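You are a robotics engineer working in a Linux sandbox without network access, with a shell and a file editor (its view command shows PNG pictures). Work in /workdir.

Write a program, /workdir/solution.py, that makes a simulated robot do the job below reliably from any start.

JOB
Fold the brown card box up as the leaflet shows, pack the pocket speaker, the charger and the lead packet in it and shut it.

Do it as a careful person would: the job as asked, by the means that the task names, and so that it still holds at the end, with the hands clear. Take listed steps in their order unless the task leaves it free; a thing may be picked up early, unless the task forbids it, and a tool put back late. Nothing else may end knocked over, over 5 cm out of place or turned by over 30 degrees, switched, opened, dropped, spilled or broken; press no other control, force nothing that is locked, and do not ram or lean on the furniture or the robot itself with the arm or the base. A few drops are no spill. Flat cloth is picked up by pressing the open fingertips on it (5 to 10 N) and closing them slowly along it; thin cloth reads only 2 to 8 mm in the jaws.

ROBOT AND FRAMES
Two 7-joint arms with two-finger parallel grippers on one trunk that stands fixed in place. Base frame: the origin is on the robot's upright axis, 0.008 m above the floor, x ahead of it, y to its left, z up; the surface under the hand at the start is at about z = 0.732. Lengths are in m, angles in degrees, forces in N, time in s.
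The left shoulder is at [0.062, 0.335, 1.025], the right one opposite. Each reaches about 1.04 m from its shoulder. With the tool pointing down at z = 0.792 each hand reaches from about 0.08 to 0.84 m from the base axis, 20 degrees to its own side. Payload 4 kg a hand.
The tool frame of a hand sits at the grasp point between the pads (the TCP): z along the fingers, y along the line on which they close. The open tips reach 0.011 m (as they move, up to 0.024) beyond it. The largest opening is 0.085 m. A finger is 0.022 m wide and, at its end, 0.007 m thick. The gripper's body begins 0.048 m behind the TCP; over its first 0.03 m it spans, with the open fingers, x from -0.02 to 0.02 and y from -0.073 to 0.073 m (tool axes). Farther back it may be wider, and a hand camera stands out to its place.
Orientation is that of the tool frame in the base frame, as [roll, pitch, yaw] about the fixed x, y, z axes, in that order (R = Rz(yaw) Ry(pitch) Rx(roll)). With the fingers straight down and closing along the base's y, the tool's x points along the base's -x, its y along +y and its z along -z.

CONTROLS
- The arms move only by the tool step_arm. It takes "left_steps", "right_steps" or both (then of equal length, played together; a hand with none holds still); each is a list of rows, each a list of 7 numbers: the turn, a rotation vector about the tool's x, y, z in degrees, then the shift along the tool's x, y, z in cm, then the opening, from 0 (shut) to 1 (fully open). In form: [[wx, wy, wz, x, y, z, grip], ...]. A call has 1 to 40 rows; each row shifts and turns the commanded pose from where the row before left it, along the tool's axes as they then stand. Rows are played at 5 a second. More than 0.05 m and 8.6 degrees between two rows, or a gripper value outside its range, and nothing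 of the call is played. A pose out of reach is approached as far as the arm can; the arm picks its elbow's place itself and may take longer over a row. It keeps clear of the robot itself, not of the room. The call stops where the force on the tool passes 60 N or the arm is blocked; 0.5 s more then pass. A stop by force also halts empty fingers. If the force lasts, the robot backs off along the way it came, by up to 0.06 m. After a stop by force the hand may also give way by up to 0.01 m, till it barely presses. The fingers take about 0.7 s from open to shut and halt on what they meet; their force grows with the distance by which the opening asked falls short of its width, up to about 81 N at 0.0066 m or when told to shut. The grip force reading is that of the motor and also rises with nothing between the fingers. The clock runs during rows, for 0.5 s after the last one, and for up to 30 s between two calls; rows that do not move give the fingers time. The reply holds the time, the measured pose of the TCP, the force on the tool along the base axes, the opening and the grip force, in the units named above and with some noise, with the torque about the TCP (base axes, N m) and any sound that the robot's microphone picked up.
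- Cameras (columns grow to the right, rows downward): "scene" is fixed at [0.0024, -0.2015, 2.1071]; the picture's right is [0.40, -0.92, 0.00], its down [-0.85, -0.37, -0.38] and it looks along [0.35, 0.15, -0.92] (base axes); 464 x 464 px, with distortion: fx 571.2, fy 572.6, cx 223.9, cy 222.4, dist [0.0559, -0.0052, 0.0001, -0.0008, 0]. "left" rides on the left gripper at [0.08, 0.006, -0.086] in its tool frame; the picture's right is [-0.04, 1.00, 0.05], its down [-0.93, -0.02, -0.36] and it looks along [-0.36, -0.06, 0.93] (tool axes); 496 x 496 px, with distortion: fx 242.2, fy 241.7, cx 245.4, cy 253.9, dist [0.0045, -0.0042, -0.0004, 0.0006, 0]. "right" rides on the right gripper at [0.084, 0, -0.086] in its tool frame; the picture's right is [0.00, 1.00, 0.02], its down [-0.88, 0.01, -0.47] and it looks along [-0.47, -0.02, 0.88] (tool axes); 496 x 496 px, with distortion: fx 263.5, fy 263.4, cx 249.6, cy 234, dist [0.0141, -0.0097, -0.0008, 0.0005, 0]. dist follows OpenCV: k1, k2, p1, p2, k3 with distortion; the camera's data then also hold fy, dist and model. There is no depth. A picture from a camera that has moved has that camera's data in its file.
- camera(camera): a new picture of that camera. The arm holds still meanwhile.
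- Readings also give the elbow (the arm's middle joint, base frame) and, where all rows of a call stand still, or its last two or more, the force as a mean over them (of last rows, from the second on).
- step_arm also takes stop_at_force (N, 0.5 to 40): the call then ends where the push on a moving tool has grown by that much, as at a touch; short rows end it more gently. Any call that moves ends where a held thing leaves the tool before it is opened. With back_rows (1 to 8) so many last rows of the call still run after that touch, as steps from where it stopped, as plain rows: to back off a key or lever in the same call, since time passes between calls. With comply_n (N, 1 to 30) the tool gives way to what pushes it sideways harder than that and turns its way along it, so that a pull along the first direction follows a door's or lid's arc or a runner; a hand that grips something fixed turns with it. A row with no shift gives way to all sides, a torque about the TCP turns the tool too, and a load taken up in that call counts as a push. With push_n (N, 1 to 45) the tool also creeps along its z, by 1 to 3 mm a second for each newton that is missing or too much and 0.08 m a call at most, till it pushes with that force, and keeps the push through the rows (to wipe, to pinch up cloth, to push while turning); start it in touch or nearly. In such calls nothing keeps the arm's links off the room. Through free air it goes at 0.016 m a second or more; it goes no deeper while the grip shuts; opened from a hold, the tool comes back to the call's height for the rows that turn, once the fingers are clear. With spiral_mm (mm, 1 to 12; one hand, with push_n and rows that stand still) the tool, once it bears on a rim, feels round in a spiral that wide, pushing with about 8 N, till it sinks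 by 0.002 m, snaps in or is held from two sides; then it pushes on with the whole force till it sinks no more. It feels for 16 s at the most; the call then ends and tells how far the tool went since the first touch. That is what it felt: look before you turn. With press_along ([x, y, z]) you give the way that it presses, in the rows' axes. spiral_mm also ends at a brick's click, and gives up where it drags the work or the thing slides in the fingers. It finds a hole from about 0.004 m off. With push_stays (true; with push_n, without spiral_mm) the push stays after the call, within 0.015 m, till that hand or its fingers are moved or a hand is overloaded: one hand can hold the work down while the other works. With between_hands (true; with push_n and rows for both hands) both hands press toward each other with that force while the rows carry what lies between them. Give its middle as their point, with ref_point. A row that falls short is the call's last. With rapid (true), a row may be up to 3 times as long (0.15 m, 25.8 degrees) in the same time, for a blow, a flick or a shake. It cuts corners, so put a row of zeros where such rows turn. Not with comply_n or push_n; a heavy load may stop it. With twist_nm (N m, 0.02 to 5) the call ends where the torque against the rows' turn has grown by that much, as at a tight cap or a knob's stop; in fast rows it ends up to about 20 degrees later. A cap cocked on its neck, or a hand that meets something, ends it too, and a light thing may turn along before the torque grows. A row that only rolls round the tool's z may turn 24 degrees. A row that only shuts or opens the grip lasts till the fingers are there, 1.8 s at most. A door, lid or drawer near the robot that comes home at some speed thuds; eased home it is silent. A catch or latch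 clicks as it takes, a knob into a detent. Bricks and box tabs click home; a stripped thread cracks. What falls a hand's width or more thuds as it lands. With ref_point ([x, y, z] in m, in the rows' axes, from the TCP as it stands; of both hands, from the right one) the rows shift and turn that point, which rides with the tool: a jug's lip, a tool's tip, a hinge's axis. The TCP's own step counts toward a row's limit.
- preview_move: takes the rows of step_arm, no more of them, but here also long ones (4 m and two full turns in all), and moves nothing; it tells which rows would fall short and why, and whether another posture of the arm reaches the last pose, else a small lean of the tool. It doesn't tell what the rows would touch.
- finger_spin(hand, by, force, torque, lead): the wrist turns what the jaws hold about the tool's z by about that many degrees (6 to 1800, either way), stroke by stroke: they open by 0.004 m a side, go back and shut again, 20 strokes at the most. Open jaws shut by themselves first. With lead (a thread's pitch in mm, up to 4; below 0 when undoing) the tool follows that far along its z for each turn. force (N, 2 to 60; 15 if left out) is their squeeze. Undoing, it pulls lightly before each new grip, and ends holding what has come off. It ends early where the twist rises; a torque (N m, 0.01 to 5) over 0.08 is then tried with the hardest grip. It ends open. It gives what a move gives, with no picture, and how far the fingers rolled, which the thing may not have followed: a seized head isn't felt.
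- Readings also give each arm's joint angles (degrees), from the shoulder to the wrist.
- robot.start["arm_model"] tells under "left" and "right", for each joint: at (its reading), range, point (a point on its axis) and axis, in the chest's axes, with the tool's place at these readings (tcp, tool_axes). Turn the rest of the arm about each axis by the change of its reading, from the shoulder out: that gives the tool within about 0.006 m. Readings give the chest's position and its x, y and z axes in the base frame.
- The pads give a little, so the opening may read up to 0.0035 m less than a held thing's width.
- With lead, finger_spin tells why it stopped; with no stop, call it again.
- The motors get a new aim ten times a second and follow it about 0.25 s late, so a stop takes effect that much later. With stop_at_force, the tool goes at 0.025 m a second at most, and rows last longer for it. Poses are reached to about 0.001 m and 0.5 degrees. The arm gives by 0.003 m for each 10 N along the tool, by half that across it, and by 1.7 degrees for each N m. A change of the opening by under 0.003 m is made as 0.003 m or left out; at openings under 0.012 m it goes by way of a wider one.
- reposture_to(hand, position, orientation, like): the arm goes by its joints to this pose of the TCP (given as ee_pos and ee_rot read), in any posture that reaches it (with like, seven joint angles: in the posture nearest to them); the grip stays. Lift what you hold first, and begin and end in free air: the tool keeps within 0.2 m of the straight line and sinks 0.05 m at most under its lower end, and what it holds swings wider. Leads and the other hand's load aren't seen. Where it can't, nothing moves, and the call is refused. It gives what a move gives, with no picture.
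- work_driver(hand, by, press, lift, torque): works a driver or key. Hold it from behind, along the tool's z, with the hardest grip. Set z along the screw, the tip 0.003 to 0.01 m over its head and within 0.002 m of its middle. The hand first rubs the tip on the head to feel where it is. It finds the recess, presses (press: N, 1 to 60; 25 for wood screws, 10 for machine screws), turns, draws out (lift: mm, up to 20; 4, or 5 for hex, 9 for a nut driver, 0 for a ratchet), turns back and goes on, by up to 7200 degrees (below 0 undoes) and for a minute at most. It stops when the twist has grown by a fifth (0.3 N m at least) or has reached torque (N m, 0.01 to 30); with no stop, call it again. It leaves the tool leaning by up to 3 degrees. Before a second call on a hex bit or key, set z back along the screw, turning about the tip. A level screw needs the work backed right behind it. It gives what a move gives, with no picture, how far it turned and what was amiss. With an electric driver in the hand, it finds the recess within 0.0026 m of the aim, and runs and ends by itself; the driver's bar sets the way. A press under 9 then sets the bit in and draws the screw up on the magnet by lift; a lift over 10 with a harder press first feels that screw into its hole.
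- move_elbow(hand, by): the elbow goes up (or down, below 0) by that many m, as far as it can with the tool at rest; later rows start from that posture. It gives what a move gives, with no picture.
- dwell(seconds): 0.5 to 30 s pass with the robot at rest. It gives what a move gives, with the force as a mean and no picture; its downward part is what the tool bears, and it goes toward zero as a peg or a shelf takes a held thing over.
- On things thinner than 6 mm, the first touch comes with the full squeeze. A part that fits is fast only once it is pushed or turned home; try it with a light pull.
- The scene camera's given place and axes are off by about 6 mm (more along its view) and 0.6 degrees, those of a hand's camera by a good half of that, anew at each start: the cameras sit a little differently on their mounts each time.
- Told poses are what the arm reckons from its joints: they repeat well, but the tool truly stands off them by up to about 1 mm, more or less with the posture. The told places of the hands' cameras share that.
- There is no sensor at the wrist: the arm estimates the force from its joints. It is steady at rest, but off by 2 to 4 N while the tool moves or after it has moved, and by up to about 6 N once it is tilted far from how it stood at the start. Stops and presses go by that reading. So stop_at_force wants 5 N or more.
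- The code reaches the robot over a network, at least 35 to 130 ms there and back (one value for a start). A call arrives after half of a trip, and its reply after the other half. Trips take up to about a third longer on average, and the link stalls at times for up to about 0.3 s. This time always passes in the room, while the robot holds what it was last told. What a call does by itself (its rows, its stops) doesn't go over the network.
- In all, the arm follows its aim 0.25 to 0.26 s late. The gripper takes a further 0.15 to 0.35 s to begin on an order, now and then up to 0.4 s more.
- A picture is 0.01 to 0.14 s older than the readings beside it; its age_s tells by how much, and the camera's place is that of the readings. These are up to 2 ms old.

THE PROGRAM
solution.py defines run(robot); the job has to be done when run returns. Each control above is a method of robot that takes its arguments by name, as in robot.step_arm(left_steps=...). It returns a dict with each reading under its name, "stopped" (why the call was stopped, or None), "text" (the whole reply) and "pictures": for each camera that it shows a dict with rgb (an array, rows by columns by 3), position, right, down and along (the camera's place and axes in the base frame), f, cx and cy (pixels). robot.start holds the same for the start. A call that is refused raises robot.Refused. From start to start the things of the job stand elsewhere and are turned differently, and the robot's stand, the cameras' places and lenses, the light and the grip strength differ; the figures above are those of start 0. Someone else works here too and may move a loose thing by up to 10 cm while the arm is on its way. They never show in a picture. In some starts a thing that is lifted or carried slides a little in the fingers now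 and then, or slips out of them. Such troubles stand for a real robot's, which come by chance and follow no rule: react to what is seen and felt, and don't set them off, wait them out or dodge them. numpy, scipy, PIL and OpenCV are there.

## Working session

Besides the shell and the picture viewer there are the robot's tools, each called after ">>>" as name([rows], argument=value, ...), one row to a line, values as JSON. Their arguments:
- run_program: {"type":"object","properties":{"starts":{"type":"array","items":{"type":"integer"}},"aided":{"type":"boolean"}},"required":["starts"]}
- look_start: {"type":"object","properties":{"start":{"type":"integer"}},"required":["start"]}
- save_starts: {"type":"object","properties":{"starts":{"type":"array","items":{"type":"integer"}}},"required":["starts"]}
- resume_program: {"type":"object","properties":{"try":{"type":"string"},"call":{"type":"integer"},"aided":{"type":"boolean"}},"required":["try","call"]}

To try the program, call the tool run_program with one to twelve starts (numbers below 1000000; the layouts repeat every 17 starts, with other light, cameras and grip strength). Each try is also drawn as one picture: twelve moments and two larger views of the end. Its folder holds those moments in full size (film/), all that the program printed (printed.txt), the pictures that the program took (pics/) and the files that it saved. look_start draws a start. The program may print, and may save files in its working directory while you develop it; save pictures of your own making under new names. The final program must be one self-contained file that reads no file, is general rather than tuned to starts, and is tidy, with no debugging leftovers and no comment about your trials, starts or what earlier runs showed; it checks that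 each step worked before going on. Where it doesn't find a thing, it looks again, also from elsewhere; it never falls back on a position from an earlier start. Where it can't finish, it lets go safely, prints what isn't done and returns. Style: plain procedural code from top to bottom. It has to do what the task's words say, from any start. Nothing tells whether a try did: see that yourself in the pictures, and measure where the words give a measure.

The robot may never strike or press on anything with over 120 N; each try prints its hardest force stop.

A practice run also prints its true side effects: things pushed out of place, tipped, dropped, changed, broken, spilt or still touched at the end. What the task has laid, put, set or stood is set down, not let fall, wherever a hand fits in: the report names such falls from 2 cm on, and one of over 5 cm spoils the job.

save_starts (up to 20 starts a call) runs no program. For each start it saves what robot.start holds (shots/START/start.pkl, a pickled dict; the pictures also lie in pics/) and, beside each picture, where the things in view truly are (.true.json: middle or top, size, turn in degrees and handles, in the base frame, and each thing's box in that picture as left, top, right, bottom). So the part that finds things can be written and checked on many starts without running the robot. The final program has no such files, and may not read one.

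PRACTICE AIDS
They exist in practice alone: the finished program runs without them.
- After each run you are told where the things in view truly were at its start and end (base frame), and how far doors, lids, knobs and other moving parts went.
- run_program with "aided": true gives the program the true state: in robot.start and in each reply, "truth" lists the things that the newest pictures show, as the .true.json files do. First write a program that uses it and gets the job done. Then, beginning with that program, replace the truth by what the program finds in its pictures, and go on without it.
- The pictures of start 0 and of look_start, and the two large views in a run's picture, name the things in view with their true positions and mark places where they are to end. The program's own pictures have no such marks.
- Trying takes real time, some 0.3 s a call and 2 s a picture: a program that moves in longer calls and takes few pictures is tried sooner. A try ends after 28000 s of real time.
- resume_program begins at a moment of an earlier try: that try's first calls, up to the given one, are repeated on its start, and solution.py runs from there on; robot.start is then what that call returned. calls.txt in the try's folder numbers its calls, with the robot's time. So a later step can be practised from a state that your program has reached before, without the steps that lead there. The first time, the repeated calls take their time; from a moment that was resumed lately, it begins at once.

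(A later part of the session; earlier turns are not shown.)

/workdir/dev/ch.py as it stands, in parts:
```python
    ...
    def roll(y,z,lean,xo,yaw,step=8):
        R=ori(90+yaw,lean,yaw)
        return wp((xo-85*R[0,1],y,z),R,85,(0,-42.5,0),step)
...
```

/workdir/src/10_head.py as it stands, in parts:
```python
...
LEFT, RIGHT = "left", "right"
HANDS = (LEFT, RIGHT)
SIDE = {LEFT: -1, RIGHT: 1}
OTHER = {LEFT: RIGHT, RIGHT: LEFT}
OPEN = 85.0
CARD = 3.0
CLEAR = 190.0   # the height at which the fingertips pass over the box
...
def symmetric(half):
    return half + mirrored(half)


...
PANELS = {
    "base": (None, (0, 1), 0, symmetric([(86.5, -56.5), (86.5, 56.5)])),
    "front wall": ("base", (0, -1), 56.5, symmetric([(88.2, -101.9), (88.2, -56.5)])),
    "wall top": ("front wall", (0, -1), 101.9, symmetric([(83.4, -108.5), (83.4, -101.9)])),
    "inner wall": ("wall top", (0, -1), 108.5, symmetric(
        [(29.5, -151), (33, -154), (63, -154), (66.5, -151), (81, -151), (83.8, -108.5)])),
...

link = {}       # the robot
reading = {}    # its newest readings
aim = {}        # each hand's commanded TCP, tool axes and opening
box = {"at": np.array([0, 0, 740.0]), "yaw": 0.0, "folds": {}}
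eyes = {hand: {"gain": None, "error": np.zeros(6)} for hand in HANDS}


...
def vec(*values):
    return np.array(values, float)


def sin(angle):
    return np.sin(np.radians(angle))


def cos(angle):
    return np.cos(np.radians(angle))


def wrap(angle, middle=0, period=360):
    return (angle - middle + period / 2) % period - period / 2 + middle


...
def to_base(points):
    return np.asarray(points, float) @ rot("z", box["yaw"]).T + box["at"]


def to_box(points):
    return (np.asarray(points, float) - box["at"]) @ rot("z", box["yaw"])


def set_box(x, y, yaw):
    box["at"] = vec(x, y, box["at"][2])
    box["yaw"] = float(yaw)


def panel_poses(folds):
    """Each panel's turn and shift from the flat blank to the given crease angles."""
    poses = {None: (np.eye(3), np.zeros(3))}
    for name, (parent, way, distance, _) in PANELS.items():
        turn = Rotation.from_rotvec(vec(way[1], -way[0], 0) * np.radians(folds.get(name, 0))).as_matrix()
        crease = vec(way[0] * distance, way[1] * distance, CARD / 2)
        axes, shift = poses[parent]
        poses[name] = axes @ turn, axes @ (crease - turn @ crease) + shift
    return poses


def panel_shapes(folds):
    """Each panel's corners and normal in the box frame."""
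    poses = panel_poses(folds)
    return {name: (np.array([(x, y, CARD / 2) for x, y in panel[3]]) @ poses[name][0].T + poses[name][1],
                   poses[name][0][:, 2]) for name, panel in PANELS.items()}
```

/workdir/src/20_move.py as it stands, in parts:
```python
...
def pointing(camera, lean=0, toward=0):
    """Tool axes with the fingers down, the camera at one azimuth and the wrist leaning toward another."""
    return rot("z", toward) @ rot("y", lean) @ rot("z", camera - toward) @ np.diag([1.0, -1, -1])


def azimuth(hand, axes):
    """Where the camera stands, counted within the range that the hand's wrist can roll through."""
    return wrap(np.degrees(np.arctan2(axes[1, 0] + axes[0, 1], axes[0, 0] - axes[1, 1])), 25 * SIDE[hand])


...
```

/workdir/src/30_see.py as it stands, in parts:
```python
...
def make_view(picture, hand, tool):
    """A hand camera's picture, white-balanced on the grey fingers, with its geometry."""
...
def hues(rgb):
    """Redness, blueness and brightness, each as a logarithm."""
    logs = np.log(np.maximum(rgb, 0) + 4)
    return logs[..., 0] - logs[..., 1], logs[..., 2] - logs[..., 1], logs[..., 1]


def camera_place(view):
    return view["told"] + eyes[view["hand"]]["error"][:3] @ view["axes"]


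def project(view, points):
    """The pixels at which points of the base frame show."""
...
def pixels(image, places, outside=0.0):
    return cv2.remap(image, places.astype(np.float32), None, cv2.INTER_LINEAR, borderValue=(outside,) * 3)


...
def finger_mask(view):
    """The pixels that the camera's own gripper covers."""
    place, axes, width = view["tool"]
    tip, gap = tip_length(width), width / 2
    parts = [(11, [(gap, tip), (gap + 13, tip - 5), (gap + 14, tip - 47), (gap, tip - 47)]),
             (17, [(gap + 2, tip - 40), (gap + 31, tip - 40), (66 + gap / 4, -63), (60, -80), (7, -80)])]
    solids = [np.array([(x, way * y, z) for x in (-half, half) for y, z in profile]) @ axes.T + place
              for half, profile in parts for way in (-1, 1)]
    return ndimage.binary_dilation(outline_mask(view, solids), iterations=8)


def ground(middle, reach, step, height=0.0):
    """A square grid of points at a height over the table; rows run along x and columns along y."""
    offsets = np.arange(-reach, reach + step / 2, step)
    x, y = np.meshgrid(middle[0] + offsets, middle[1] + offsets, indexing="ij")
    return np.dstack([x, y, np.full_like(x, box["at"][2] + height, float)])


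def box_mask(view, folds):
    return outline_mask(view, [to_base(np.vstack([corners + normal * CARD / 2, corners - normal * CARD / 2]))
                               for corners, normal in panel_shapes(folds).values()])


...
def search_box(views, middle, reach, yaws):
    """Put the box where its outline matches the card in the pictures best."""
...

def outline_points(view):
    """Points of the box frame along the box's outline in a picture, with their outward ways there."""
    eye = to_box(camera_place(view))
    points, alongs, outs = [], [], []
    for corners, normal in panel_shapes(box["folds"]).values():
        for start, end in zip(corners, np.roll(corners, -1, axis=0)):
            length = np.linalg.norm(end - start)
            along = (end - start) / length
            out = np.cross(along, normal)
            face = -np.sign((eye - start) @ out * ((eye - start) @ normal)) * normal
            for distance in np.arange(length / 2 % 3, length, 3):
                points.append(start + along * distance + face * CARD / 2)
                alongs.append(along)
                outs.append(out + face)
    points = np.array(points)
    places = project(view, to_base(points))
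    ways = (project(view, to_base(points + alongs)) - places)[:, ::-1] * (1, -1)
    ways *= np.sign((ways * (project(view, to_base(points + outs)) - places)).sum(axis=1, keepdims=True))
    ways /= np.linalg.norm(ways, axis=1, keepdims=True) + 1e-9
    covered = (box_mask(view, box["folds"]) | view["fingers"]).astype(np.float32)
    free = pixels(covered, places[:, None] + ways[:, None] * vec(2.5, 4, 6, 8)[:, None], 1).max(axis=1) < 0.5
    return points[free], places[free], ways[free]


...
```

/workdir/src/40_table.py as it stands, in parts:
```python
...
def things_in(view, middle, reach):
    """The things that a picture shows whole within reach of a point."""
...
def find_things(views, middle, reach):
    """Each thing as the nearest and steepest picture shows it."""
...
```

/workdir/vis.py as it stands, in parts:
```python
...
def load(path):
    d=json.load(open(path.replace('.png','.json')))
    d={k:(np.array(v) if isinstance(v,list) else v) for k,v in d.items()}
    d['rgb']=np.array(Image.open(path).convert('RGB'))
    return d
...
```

View /workdir/tmp/b.png

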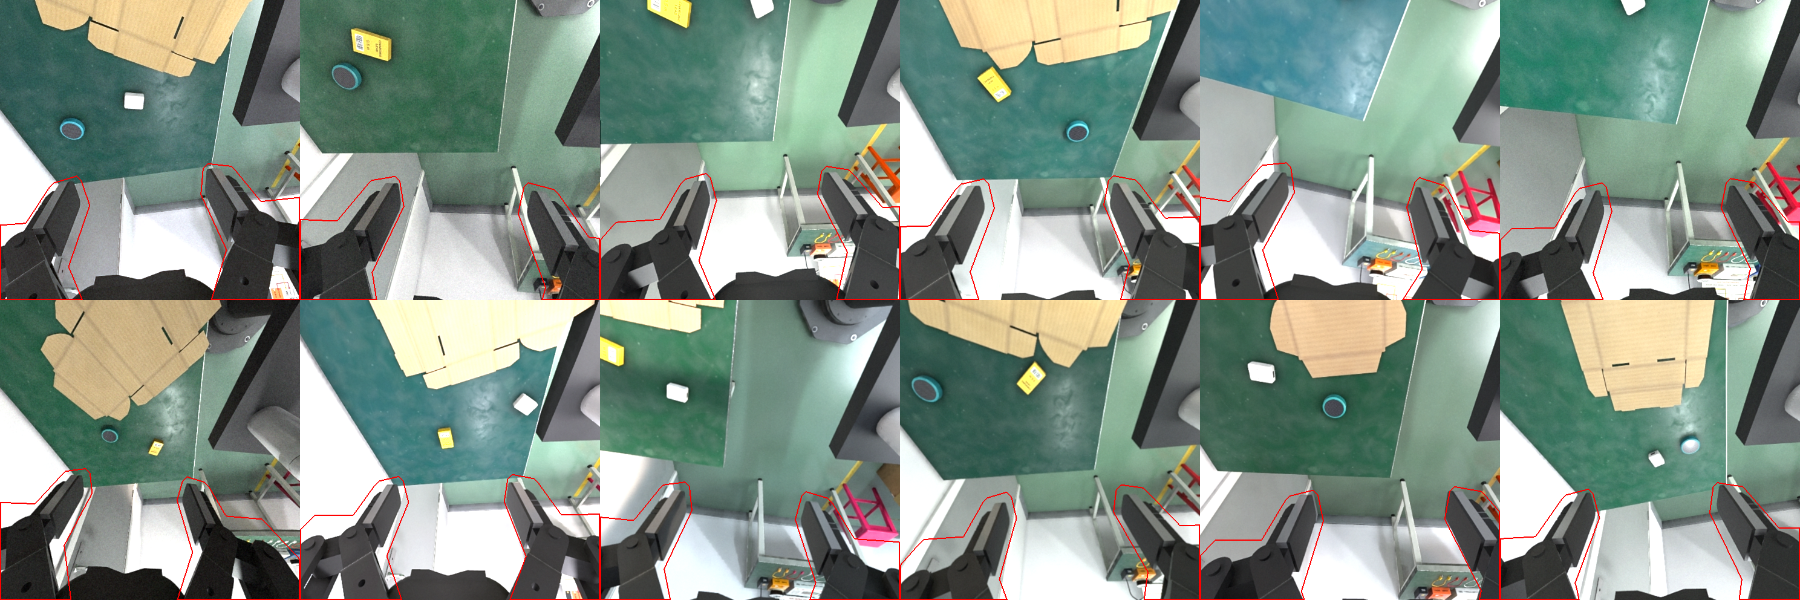

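```bash
cd /workdir && python3 - <<'E'
s=open('src/30_see.py').read()
s=s.replace("""(60, -80), (7, -80)])]""","""(60, -80), (7, -80)]),
             (21, [(0, -45), (22, -45), (45, -70), (0, -80)])]""")
a=s.index('def outline_points')
s=s[:a]+'''def search_fold(views, panel, angles):
    """Set a crease to the angle at which the box covers the card in the pictures best."""
    def score(angle):
        folds = {**box["folds"], panel: angle}
        covered = [view["card"][box_mask(view, folds) & ~view["fingers"]] for view in views]
        return sum(card.sum() - 0.5 * np.sum(card == 0) for card in covered) - abs(angle - box["folds"][panel])

    box["folds"][panel] = float(max(angles, key=score))


def outline_points(view):
    """Points along the box's outline in a picture: their panels, flat places, pixels and outward ways."""
    panels, points, alongs, outs = [], [], [], []
    for index, (name, (axes, shift)) in enumerate(panel_poses(box["folds"]).items()):
        eye = (to_box(camera_place(view)) - shift) @ axes
        corners = np.array([(x, y, CARD / 2) for x, y in PANELS[name][3]])
        for start, end in zip(corners, np.roll(corners, -1, axis=0)):
            length = np.linalg.norm(end - start)
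            along = (end - start) / length
            out = vec(along[1], -along[0], 0)
            face = vec(0, 0, -np.sign((eye - start) @ out * (eye - start)[2]))
            for distance in np.arange(length / 2 % 3, length, 3):
                panels.append(index)
                points.append(start + along * distance + face * CARD / 2)
                alongs.append(along)
                outs.append(out + face)
    panels, points = np.array(panels), np.array(points)
    places, ahead, outside = (project(view, folded(panels, points + step)) for step in (0, alongs, outs))
    ways = (ahead - places)[:, ::-1] * (1, -1)
    ways *= np.sign((ways * (outside - places)).sum(axis=1, keepdims=True))
    ways /= np.linalg.norm(ways, axis=1, keepdims=True) + 1e-9
    covered = (box_mask(view, box["folds"]) | view["fingers"]).astype(np.float32)
    free = pixels(covered, places[:, None] + ways[:, None] * vec(2.5, 4, 6, 8)[:, None], 1).max(axis=1) < 0.5
    return panels[free], points[free], places[free], ways[free]


def find_edges(view, span):
    """The outline's points, each moved to the nearest edge of card within a span, and which of them have one."""
    panels, points, places, ways = outline_points(view)
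    if not len(points):
        return panels, points, places, ways, np.zeros(0, bool)
    offsets = np.arange(-span - 3, span + 3.1, 0.25)
    lines = places[:, None] + ways[:, None] * offsets[:, None]
    card = pixels(view["card"], lines)
    fall = -ndimage.gaussian_filter1d(pixels(view["rgb"], lines)[..., 0], 3, axis=1, order=1)[:, 12:-12]
    fall *= (card[:, :-24] > 0.5) & (card[:, 24:] < -0.5)
    places = places + ways * offsets[12 + fall.argmax(axis=1), None]
    return panels, points, places, ways, fall.max(axis=1) > 0.3


def fit_box(views, loose=(), calibrate=False):
    """Fit the box's pose, its loose creases and, if asked, the cameras' mounting errors to the pictures.

    Gives the share of the outline that then lies on an edge.
    """
    def misses(values):
        set_box(*values[:3])
        box["folds"].update(zip(loose, values[3:]))
        for hand, error in zip(HANDS, values[3 + len(loose):].reshape(-1, 6)):
            eyes[hand]["error"] = error
        return np.concatenate([((project(view, folded(panels, points)) - places) * ways).sum(axis=1)[found]
                               for view, (panels, points, places, ways, found) in zip(views, edges)])

    start = vec(*box_pose(), *[box["folds"][panel] for panel in loose], *np.zeros(12 * calibrate))
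    weights = vec(0.05, 0.05, 0.1, *[0.15] * len(loose), *[0.6, 0.6, 0.6, 5, 5, 5] * 2 * calibrate)
    values = start
    for span in (14, 8, 4, 2.5):
        edges = [find_edges(view, span) for view in views]
        values = least_squares(lambda trial: np.append(misses(trial), (trial - start) * weights), values,
                               loss="cauchy", f_scale=span / 3, max_nfev=12).x
        close = np.abs(misses(values)) < 1.5
    return close.sum() / max(60, sum(len(edge[0]) for edge in edges))


def locate_box(views):
    """Measure the box's pose and its loose creases, searching around where it was. Tells whether it was found."""
    pose, folds = box_pose(), dict(box["folds"])
    results = []
    for reach in (0, 130):
        if reach:
            search_box(views, pose, reach, pose[2] + np.arange(-40, 41, 5))
        for panel, angles in box["loose"].items():
            search_fold(views, panel, angles)
        results.append((fit_box(views, list(box["loose"])), box_pose(), box["folds"]))
        set_box(*pose)
        box["folds"] = dict(folds)
        if results[-1][0] > 0.75:
            break
    share, pose, folds = max(results, key=lambda result: result[0])
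    if share > 0.45:
        set_box(*pose)
        box["folds"] = folds
    return share > 0.45


'''
open('src/30_see.py','w').write(s)
s=open('src/10_head.py').read()
s=s.replace('''box = {"at": np.array([0, 0, 740.0]), "yaw": 0.0, "folds": {}}
eyes = {hand: {"gain": None, "error": np.zeros(6)} for hand in HANDS}
''','''eyes = {}       # each hand camera's white balance and mounting error
box = {}        # the box's place and yaw, its crease angles, and the angles that its loose creases may have
table = {}      # maps of the room that the table leaves
things = {}     # the things that lie on the table, as last seen
''')
s=s.replace('''def set_box(x, y, yaw):''','''def box_pose():
    return vec(*box["at"][:2], box["yaw"])


def set_box(x, y, yaw):''')
s=s.replace('''    poses = {None: (np.eye(3), np.zeros(3))}
''','''    poses = {}
''').replace("axes, shift = poses[parent]","axes, shift = poses.get(parent, (np.eye(3), np.zeros(3)))").replace("folds.get(name, 0)","folds[name]")
s=s.replace('''def panel_shapes(''','''def folded(panels, points):
    """Where points of the flat blank, each on the panel of a given number, now are in the base frame."""
    axes, shifts = map(np.array, zip(*panel_poses(box["folds"]).values()))
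    return to_base(np.einsum("nij,nj->ni", axes[panels], points) + shifts[panels])


def panel_shapes(''')
s=s.replace("OPEN = 85.0\n","SHOULDER = {LEFT: np.array([62.0, 335, 1025]), RIGHT: np.array([62.0, -335, 1025])}\nWRIST_REACH = 720.0   # from the shoulder\nWRIST_HEIGHT = 333.0  # over the fingertips\nOPEN = 85.0\n")
open('src/10_head.py','w').write(s)
s=open('src/40_table.py').read()
s+='''def signed_distance(mask):
    """How far each cell of the table's map lies outside a mask."""
    return (ndimage.distance_transform_edt(~mask) - ndimage.distance_transform_edt(mask)) * MAP_STEP


def map_cells(points):
    return (np.asarray(points)[..., :2] - MAP_MIDDLE + MAP_REACH) / MAP_STEP


def room(kind, points):
    """How far points lie inside the table's edges ("edge") or off what stands on and behind it ("tall")."""
    cells = map_cells(points)
    return ndimage.map_coordinates(table[kind], cells.reshape(-1, 2).T, order=1, mode="nearest").reshape(cells.shape[:-1])


def placed(points, poses):
    """Points of the box frame's floor, in the base frame, for each of an array of the box's poses."""
    x, y = np.array(points, float).T
    at_x, at_y, yaw = np.moveaxis(np.asarray(poses, float)[..., None], -2, 0)
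    return np.stack([at_x + x * cos(yaw) - y * sin(yaw), at_y + x * sin(yaw) + y * cos(yaw)], axis=-1)


def swept(outline, poses):
    """How far each cell of the table's map lies off all that an outline covers at the poses."""
    mask = np.zeros((2 * MAP_REACH // MAP_STEP + 1,) * 2, np.uint8)
    for corners in map_cells(placed(outline, poses)):
        cv2.fillPoly(mask, [np.round(corners[:, ::-1] * 16).astype(np.int32)], 1, shift=4)
    return signed_distance(mask > 0)


def map_table(views):
    """Map the table's edges, which are long lines with green on both sides, and whatever is tall."""
    grid = ground(MAP_MIDDLE, MAP_REACH, MAP_STEP)
    green, detail = np.zeros(grid.shape[:2], bool), np.ones(grid.shape[:2])
    for view in views:
        places = project(view, grid)
        light = np.log(view["rgb"][..., 0] + 10)
        contrast = np.abs(cv2.GaussianBlur(light, (0, 0), 1) - cv2.GaussianBlur(light, (0, 0), 2.5)) + view["fingers"]
        detail = np.minimum(detail, ndimage.maximum_filter(pixels(contrast, places, 1), 2))
        green |= pixels(view["card"], places) < -0.5
    amid_green = ndimage.binary_erosion(ndimage.binary_dilation(green, iterations=2), iterations=6)
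    lines = np.clip(detail / 0.03 - 1, 0, 1) * amid_green
    offsets = grid[..., :2] - to_base(BLANK_MIDDLE)[:2]
    bins = np.arange(60, 800, MAP_STEP)
    inside, facing = [], 180
    for turn, spread in ((0, 30), (-90, 2), (90, 2)):
        best = (0, 0, 0)
        for angle in facing + turn + np.arange(-spread, spread + 0.1, 0.5):
            sums = np.histogram(offsets[lines > 0] @ (cos(angle), sin(angle)), bins, weights=lines[lines > 0])[0]
            sums = sums - ndimage.median_filter(sums, 15)
            best = max(best, (sums.max() * MAP_STEP, angle, bins[sums.argmax()]))
        length, angle, distance = best
        if not turn:
            angle, distance = (angle, distance) if length > 250 else (180, 150)
            facing = angle
        if not turn or length > 150:
            inside.append(distance - offsets @ (cos(angle), sin(angle)))
    table["edge"] = np.min(inside, axis=0)
    tall = ~green & (inside[0] > 20) & (swept(BLANK, [box_pose()]) > 8)
    table["tall"] = signed_distance(ndimage.binary_opening(tall, np.ones((70 // MAP_STEP,) * 2)))


# ---------------------------------------------------------------- planning

def lack(have, want):
    """The square of what is missing at the worst of the points along the last axis."""
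    return np.maximum(want - have, 0).max(axis=-1) ** 2


def reach_left(hand, places, height):
    """How much farther a wrist could go than to a height over each of the places."""
    flat = np.linalg.norm(places - SHOULDER[hand][:2], axis=-1)
    return WRIST_REACH - np.hypot(flat, box["at"][2] + height - SHOULDER[hand][2])


def plan_work_pose():
    """The pose at which the box is best folded: front wall to the robot, in reach, with room around it."""
    poses = np.mgrid[425:640:10, -250:330:10, -114:-65:4].reshape(3, -1).T.astype(float)
    cost = (((poses - (480, 0, -90)) / (50, 120, 10)) ** 2).sum(axis=1)
    cost += lack(room("tall", placed(HAND_ROOM, poses)), 35) / 40
    cost += lack(room("edge", placed([(-90, -58), (90, -58), (-140, 0), (140, 0)], poses)), 75) / 150
    cost += lack(reach_left(LEFT, placed([(-112, 222)], poses), 365), 0) / 10
    cost += lack(reach_left(RIGHT, placed([(35, 57)], poses), 520), 0) / 10
    return poses[cost.argmin()]


def plan_route(goal):
    """Poses along which the blank slides to where it has room to turn, turns, and slides to the goal."""
    start = box_pose()
    first, last = placed([BLANK_MIDDLE[:2]], [start, goal])[:, 0]
    turn = wrap(goal[2] - start[2])
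    vias = np.vstack([first, last, np.mgrid[380:700:20, -300:360:20].reshape(2, -1).T])[:, None]
    before, turning, after = (np.clip(np.linspace(0, 3, 61) - leg, 0, 1) for leg in range(3))
    middles = first + (vias - first) * before[:, None] + (last - vias) * after[:, None]
    length = np.linalg.norm(vias - first, axis=2)[:, 0] + np.linalg.norm(vias - last, axis=2)[:, 0]
    best = (np.inf, None)
    for way in [turn] + [turn - 360 * np.sign(turn)] * int(abs(turn) > 150):
        yaws = np.broadcast_to(start[2] + way * turning, middles.shape[:2])
        routes = np.dstack([middles + np.dstack([sin(yaws), -cos(yaws)]) * BLANK_MIDDLE[1], yaws])
        notches = placed([(-NOTCH[0], NOTCH[1]), NOTCH], routes)
        cost = lack(room("tall", placed(BLANK, routes)), 45) / 10 + lack(room("tall", notches), 90) / 10
        cost += lack(room("edge", notches), 25) / 20 + lack(room("edge", middles[:, :, None]), 110) / 50
        cost += lack(notches[..., 0], 280) / 20
        for hand in HANDS:
            own = np.where((SIDE[hand] * sin(yaws) < 0.1)[..., None], notches[:, :, 1], notches[:, :, 0])
            cost += lack(reach_left(hand, own[:, :, None], WRIST_HEIGHT + 70), 0) / 5
        cost = cost.mean(axis=1) + length / 50 + abs(way) / 30
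        best = min(best, (cost.min(), routes[cost.argmin()]), key=lambda choice: choice[0])
    return best[1]


def plan_parking(name, hand, taken):
    """The nearest free place for a thing, off the cells that the work takes."""
    grid = ground(MAP_MIDDLE, MAP_REACH, MAP_STEP)[..., :2]
    cost = np.linalg.norm(grid - things[name]["at"], axis=2)
    needs = [(taken, 65, 3), (table["tall"], 120, 0.1), (table["edge"], 80, 0.3), (grid[..., 0], 320, 1),
             (reach_left(hand, grid, WRIST_HEIGHT + 130), 30, 1)]
    needs += [(np.linalg.norm(grid - thing["at"], axis=2), 120, 0.2) for other, thing in things.items() if other != name]
    for have, want, weight in needs:
        cost += lack(have[..., None], want) * weight
    return grid[np.unravel_index(cost.argmin(), cost.shape)]


def plan_grip(name, hand):
    """The tool axes that take a thing by its ends with room for the fingers and the camera."""
    thing = things[name]
    cameras = np.arange(0, 360, 15) if thing["heading"] is None else thing["heading"] + vec(-90, 90)
    cameras = wrap(cameras, 25 * SIDE[hand])
    poses = np.array([(*thing["at"], camera) for camera in cameras])
    bearing = np.degrees(np.arctan2(*(thing["at"] - SHOULDER[hand][:2])[::-1]))
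    cost = np.abs(cameras - azimuth(hand, aim[hand][1])) + 1e4 * (np.abs(cameras - bearing) > 160)
    cost += lack(room("tall", placed([(95, 0), (0, -73), (0, 73)], poses)), 30)
    cost += lack(placed([(95, 0)], poses)[..., 0], 220)
    fingers = placed([(0, way * (thing["length"] / 2 + 12)) for way in (-1, 1)], poses)
    for other in things.keys() - {name}:
        cost += lack(np.linalg.norm(fingers - things[other]["at"], axis=2), things[other]["length"] / 2 + 25)
    return pointing(cameras[cost.argmin()])


'''
open('src/40_table.py','w').write(s)
s=open('src/10_head.py').read()
s=s.replace('''link = {} ''','''BLANK_MIDDLE = (0, 44, 0)
NOTCH = (115, 113.5)    # where a fingertip fits between a back ear and a wing
# Outlines in the box frame: the flat blank, what the fingers need of the table, and what the hands need over it.
BLANK = symmetric([(0, -154), (81, -154), (105, -125), (131, -95), (131, -30), (131, 30), (131, 90), (125, 140),
                   (118, 185), (92, 213), (65, 241), (0, 241)])
FINGER_ROOM = symmetric([(20, -180), (85, -155), (135, -105), (165, -15), (165, 15), (135, 90), (120, 185), (65, 241)])
HAND_ROOM = symmetric([(240, -110), (270, -30), (300, 30), (300, 90), (270, 130), (230, 170), (170, 180), (120, 200),
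                       (70, 250), (0, 265)])
MAP_MIDDLE, MAP_REACH, MAP_STEP = np.array([500, 0]), 700, 5

link = {} ''')
open('src/10_head.py','w').write(s)
E
cat > dev/off.py <<'E'
import pickle,glob,time,sys
for f in sorted(glob.glob('/workdir/src/*.py')): exec(compile(open(f).read(),f,'exec'))
np.set_printoptions(suppress=True,precision=2,linewidth=200)
def survey_data(f):
    D=pickle.load(open(f,'rb'))
    for h in HANDS: eyes[h]=dict(gain=None,error=np.zeros(6))
    V={}
    for p in D['pics']: V.setdefault(p['tag'],[]).append(make_view(p,p['hand'],(*p['tool'],85)))
    box.update(at=vec(0,0,np.mean(D['z'])),yaw=0,folds=dict.fromkeys(PANELS,0.),loose={})
    return D,V
SV=sorted(glob.glob('/workdir/runs/*/survey.pkl'))
def calibrated(f):
    D,V=survey_data(f); c=pickle.load(open('/workdir/tmp/cal.pkl','rb'))[f]; box.update(at=c[0]['at'],yaw=c[0]['yaw'])
    for h in HANDS: eyes[h]['error']=c[1][h]
    return D,V
E
cat > tmp/t3.py <<'E'
exec(open('dev/off.py').read())
ims=[]
def poly(im,P,c): cv2.polylines(im,[np.round(map_cells(P)[:,::-1]*2).astype(np.int32)],True,c)
for f in SV:
    D,V=calibrated(f); vs=V['V1']+V['V3']+V['V2']; t=time.time()
    map_table(vs); goal=plan_work_pose(); route=plan_route(goal)
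    print(f[18:25],box_pose().round(),goal,route[30].round(),'%.1f'%(time.time()-t),room('tall',placed(HAND_ROOM,goal)).min().round(),room('edge',goal).round(),room('tall',placed(BLANK,route)).min().round())
    g=ground(MAP_MIDDLE,700,2.5); C=[]
    for v in vs:
        uv=project(v,g); ok=pixels(v['fingers'].astype(np.float32),uv,1)<.01
        C.append(np.where(ok[...,None],pixels(v['rgb'],uv),np.nan))
    a=(np.nan_to_num(np.nanmin(C,0))*1.5).clip(0,255).astype(np.uint8)
    a[np.abs(room('tall',g))<4]=(255,0,0); a[np.abs(room('edge',g))<1.5]=(255,255,0)
    for p in route[20:41:5]: poly(a,placed(BLANK,p),(0,200,255))
    poly(a,placed(HAND_ROOM,goal),(255,0,255)); poly(a,placed(FINGER_ROOM,goal),(255,255,255))
    ims.append(a[::-1,::-1][80:420,30:510])
cv2.imwrite('tmp/b.png',np.vstack([np.hstack(ims[k:k+4]) for k in (0,4,8)])[...,::-1])
E
python3 -W ignore tmp/t3.py
```

```text
start17 [374. 158. 246.] [ 435.  230. -110.] [419. 236. 248.] 0.2 34.0 176.0 26.0
start18 [501. -23. 288.] [495.  90. -86.] [496.  85. 281.] 0.2 35.0 134.0 71.0
start19 [522. -73. 287.] [495.  50. -90.] [495.  43. 278.] 0.2 35.0 137.0 47.0
start20 [369. 117. 281.] [425. 220. -98.] [368. 125. 272.] 0.2 34.0 203.0 61.0
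start21 [ 455. -122.  270.] [485. -10. -90.] [ 455. -122.  270.] 0.2 60.0 151.0 117.0
start22 [542. -96. 100.] [475.  20. -90.] [515.  64. 185.] 0.3 40.0 154.0 84.0
start23 [461. 165. 316.] [455. 210. -90.] [380. 103. 293.] 0.2 40.0 148.0 44.0
start24 [416. 137. 104.] [ 425.  250. -106.] [468. 282. 179.] 0.3 35.0 201.0 42.0
start25 [632.  33. 262.] [565.  70. -82.] [565.  76. 270.] 0.2 35.0 92.0 62.0
start26 [515.  36.  69.] [465. 100. -90.] [466.   9. -11.] 0.3 40.0 166.0 64.0
start27 [486.  31.   1.] [475. 150. -94.] [428.  30. -47.] 0.2 33.0 141.0 46.0
start28 [436. 179. 181.] [435. 200. -94.] [410. 232. 223.] 0.2 34.0 158.0 30.0
```

View /workdir/tmp/b.png

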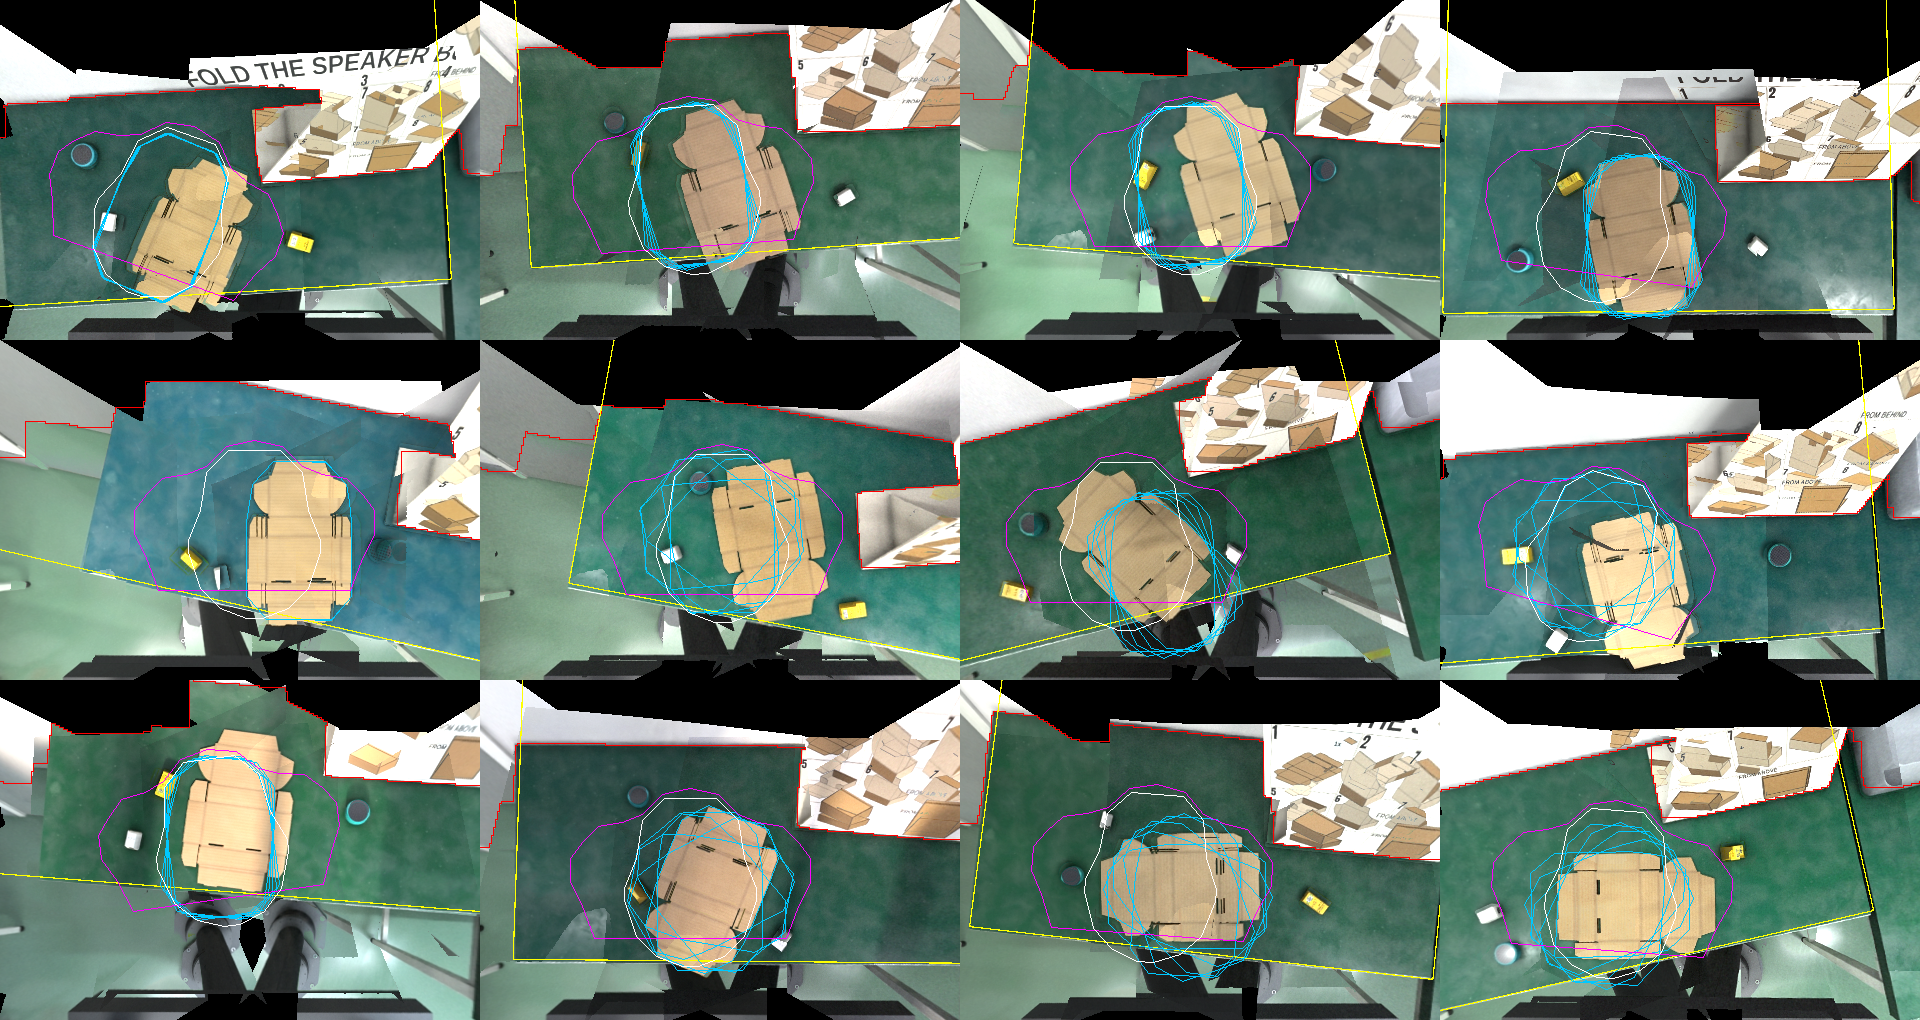

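```bash
cd /workdir && cat > tmp/t2.py <<'E'
exec(open('dev/off.py').read())
CAL={}
for f in SV:
    D,V=survey_data(f); b=D['truth']['brown card box']
    search_box(V['V1'],vec(500,0),300,range(0,360,6))
    T=vec(b['centre'][0]*1000,b['centre'][1]*1000,b['yaw']%360)
    q=fit_box(V['V1']); s=f[23:25]; vs=V['V1']+V['V3']+V['V2']
    q2=fit_box(vs,(),True); s+=f" {(box_pose()-T).round(1)} {q:.2f} {q2:.2f}"
    CAL[f]=(dict(box),{h:eyes[h]['error'].copy() for h in HANDS})
    print(s,np.r_[eyes[LEFT]['error'],eyes[RIGHT]['error']].round(1))
    al=[x for v in vs for x in things_in(v,vec(500,50),600)]
    s='   '; F=find_things(vs,vec(500,50),600)
    for n in THINGS:
        T=D['truth'][n]; c=np.array(T['centre'][:2])*1000
        s+=' | %s %d/%d'%(n[:3],sum(x['name']==n and np.linalg.norm(x['at']-c)<12 for x in al),sum(x['name']==n for x in al))
        if n in F:
            x=F[n]; s+=' %4.1f %4.1f w%4.1f l%4.1f a%4.1f'%(*(x['at']-c),x['width']-T['size'][0]*1000,x['length']-T['size'][1]*1000,0 if x['heading'] is None else wrap(x['heading']-T['yaw']-90,0,180))
    print(s)
pickle.dump(CAL,open('tmp/cal.pkl','wb'))
E
python3 tmp/t2.py
```

```text
17 [1.3 0.4 0.4] 0.77 0.93 [ 3.6  0.   4.3  0.   0.3  0.5  3.4 -0.1  1.9  0.3  0.1  0.2]
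    | poc 2/2  0.6 -0.4 w-7.2 l-7.2 a 0.0 | cha 1/1  0.8 -0.7 w 1.2 l 1.0 a-0.3 | lea 1/1  1.5  1.2 w 2.6 l 3.7 a-1.4
18 [ 0.3 -0.1  0. ] 0.84 0.91 [-2.6 -0.3  2.4  0.2 -0.4  0.2  1.5 -0.  -5.1 -0.2 -0.2  0.2]
    | poc 2/2 -1.4 -0.8 w-4.9 l-4.9 a 0.0 | cha 2/2 -1.3  0.4 w 1.2 l 0.0 a-1.3 | lea 2/2 -1.1 -0.7 w 4.4 l 3.3 a 1.5
19 [ 0.2  0.  -0. ] 0.97 0.98 [ 1.4 -1.9  0.8  0.5 -0.2 -0.7 -1.3 -1.2 -0.   0.5 -0.4 -0.5]
    | poc 2/2  0.2  0.2 w-9.7 l-9.7 a 0.0 | cha 2/2  1.6  0.6 w-2.6 l 0.1 a-0.6 | lea 2/2  1.5 -0.8 w 3.9 l 3.1 a 0.4
20 [1.7 1.9 0.1] 0.50 0.92 [ 3.4  2.2  4.  -0.2  0.3  0.6 -0.9 -0.5  5.2  0.4  0.6  0.2]
    | poc 1/1 -0.1  1.4 w-11.2 l-11.2 a 0.0 | cha 1/1  3.1  0.8 w-1.5 l-1.9 a 1.2 | lea 3/3  0.2  1.5 w 1.1 l 0.5 a-1.3
21 [ 0.3 -1.7 -0.1] 0.57 0.94 [ 1.2 -2.2 -0.1  0.1 -0.2 -0.2 -3.5 -2.8  4.3  0.5  0.   0.1]
    | poc 1/1  0.4 -1.4 w-2.8 l-2.8 a 0.0 | cha 1/1  0.6 -0.7 w 0.8 l-0.9 a-0.7 | lea 2/2  0.5 -0.8 w 4.0 l 2.4 a 0.2
22 [ 0.7 -0.   0.1] 0.90 0.98 [ 1.4 -2.9  3.9  0.6  0.1 -0.2 -2.2 -2.1  3.2  0.5  0.   0.1]
    | poc 2/2  0.2  0.0 w-7.5 l-7.5 a 0.0 | cha 2/2  0.8 -1.2 w-2.7 l-0.5 a-2.6 | lea 1/1  2.2  1.0 w 2.5 l 2.4 a 0.5
23 [ 0.5 -0.2 -0.6] 0.75 0.93 [ 1.9 -0.4  5.1  0.3 -0.  -0.2 -2.3 -3.5  2.7  0.5  0.1 -0.1]
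    | poc 1/1  0.8 -1.5 w-7.7 l-7.7 a 0.0 | cha 2/2  0.3 -1.7 w 0.1 l 2.3 a-0.7 | lea 1/1 -0.8 -2.0 w 4.9 l 5.9 a-0.0
24 [-0.1  0.2 -0.3] 0.73 0.85 [ 1.3 -2.9 -0.4  0.1 -0.3 -0.1 -5.1 -5.  -5.5 -0.  -0.6 -0.1]
    | poc 2/2  0.8 -2.3 w-6.4 l-6.4 a 0.0 | cha 2/2  4.3 -0.9 w-1.4 l-3.1 a-0.4 | lea 2/2  0.1 -1.4 w 4.4 l 5.2 a 1.1
25 [-0.2  0.7  0.4] 0.59 0.98 [ 0.4 -4.   2.6  0.4  0.2 -0.   2.1 -1.3 -2.6  0.3 -0.3  0.1]
    | poc 2/2  0.0  0.7 w-10.5 l-10.5 a 0.0 | cha 2/2  0.4 -1.2 w-0.7 l 2.2 a-2.0 | lea 3/3 -1.1 -0.9 w 1.9 l 1.9 a 0.2
26 [ 0.9  1.1 -0.4] 0.69 0.91 [ 1.2 -3.6  5.7  0.2 -0.1  0.1  0.2  1.5  0.8 -0.5  0.1  0.1]
    | poc 0/0 | cha 2/2  2.1  2.1 w-1.9 l-1.3 a 0.1 | lea 3/3  0.8 -0.1 w 2.3 l 1.6 a 0.3
27 [-0.4  1.6 -0. ] 0.79 0.97 [ 2.3 -0.8 -1.7  0.4 -0.1 -0.1 -1.3  3.9  1.8 -0.5  0.   0.3]
    | poc 0/0 | cha 2/2 -0.7  0.5 w 0.1 l 1.5 a-0.0 | lea 2/2 -1.2 -0.6 w 3.5 l 3.0 a-0.9
28 [ 0.3 -0.  -0. ] 0.89 0.98 [-0.3  3.9  1.3 -0.4 -0.1 -0.5 -3.2  1.2  0.6  0.3 -0.2 -0.4]
    | poc 1/1  1.7 -0.8 w-5.7 l-5.7 a 0.0 | cha 2/2  1.7  0.5 w-0.2 l-3.0 a-0.6 | lea 2/2 -2.0  0.6 w 4.2 l 2.6 a 2.3
```

```bash
cd /workdir && cat > tmp/t6.py <<'E'
exec(open('dev/off.py').read())
cols=[]
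for f in SV:
    D,V=calibrated(f); c=np.array(D['truth'][SPEAKER]['centre'])*1000; d=D['truth'][SPEAKER]['size'][0]*1000
    for v in sorted(V['V1']+V['V3']+V['V2'],key=lambda v:np.linalg.norm(v['told'][:2]-c[:2])):
        g=ground(c,39.75,.5,20); uv=project(v,g)
        if pixels(v['fingers'].astype(np.float32),uv,1).max()<.5:
            im=pixels(v['rgb'],uv); red,blue,l=hues(pixels(cv2.GaussianBlur(v['rgb'],(0,0),1),uv)); r=np.linalg.norm(g[...,:2]-c[:2],axis=2)
            print(f[23:25],d,[ (round(float(np.median(red[m])),2),round(float(np.median(blue[m])),2),round(float(np.exp(np.median(l[m]))))) for m in (r<15,abs(r-d/2+2)<1,r>36)], red[r<15].std().round(3))
            cols.append(np.vstack([im*2,np.dstack([(red+1)*200]*3),np.dstack([(pixels(v['card'],uv)+1)*120]*3)])); break
cv2.imwrite('tmp/b.png',np.hstack(cols).clip(0,255)[...,::-1].astype(np.uint8))
E
python3 tmp/t6.py
```

```text
17 58.0 [(-0.03, 0.06, 71), (-0.61, 0.08, 114), (-0.48, -0.08, 64)] 0.01
18 51.0 [(-0.01, 0.03, 59), (-0.53, 0.01, 91), (-0.43, -0.22, 66)] 0.011
19 55.0 [(-0.02, 0.08, 53), (-0.59, 0.02, 103), (-0.43, -0.07, 60)] 0.003
20 57.0 [(-0.02, 0.08, 55), (-0.63, 0.05, 117), (-0.59, -0.06, 82)] 0.006
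21 51.0 [(-0.03, 0.07, 55), (-0.79, 0.01, 121), (-0.63, 0.1, 76)] 0.006
22 56.0 [(-0.02, 0.05, 70), (-0.76, -0.02, 134), (-0.72, -0.16, 83)] 0.008
23 55.0 [(-0.03, 0.02, 108), (-0.39, -0.03, 127), (-0.3, -0.12, 93)] 0.006
24 58.0 [(-0.03, 0.08, 69), (-0.7, -0.02, 136), (-0.59, -0.04, 73)] 0.008
25 58.0 [(-0.02, 0.07, 65), (-0.71, -0.02, 130), (-0.53, -0.27, 78)] 0.005
26 51.0 [(-0.02, 0.07, 52), (-0.57, 0.08, 85), (-0.47, -0.08, 50)] 0.006
27 50.0 [(-0.04, 0.07, 49), (-0.69, -0.03, 103), (-0.59, -0.25, 60)] 0.005
28 54.0 [(-0.03, 0.01, 149), (-0.31, -0.0, 123), (-0.3, -0.11, 99)] 0.003
```

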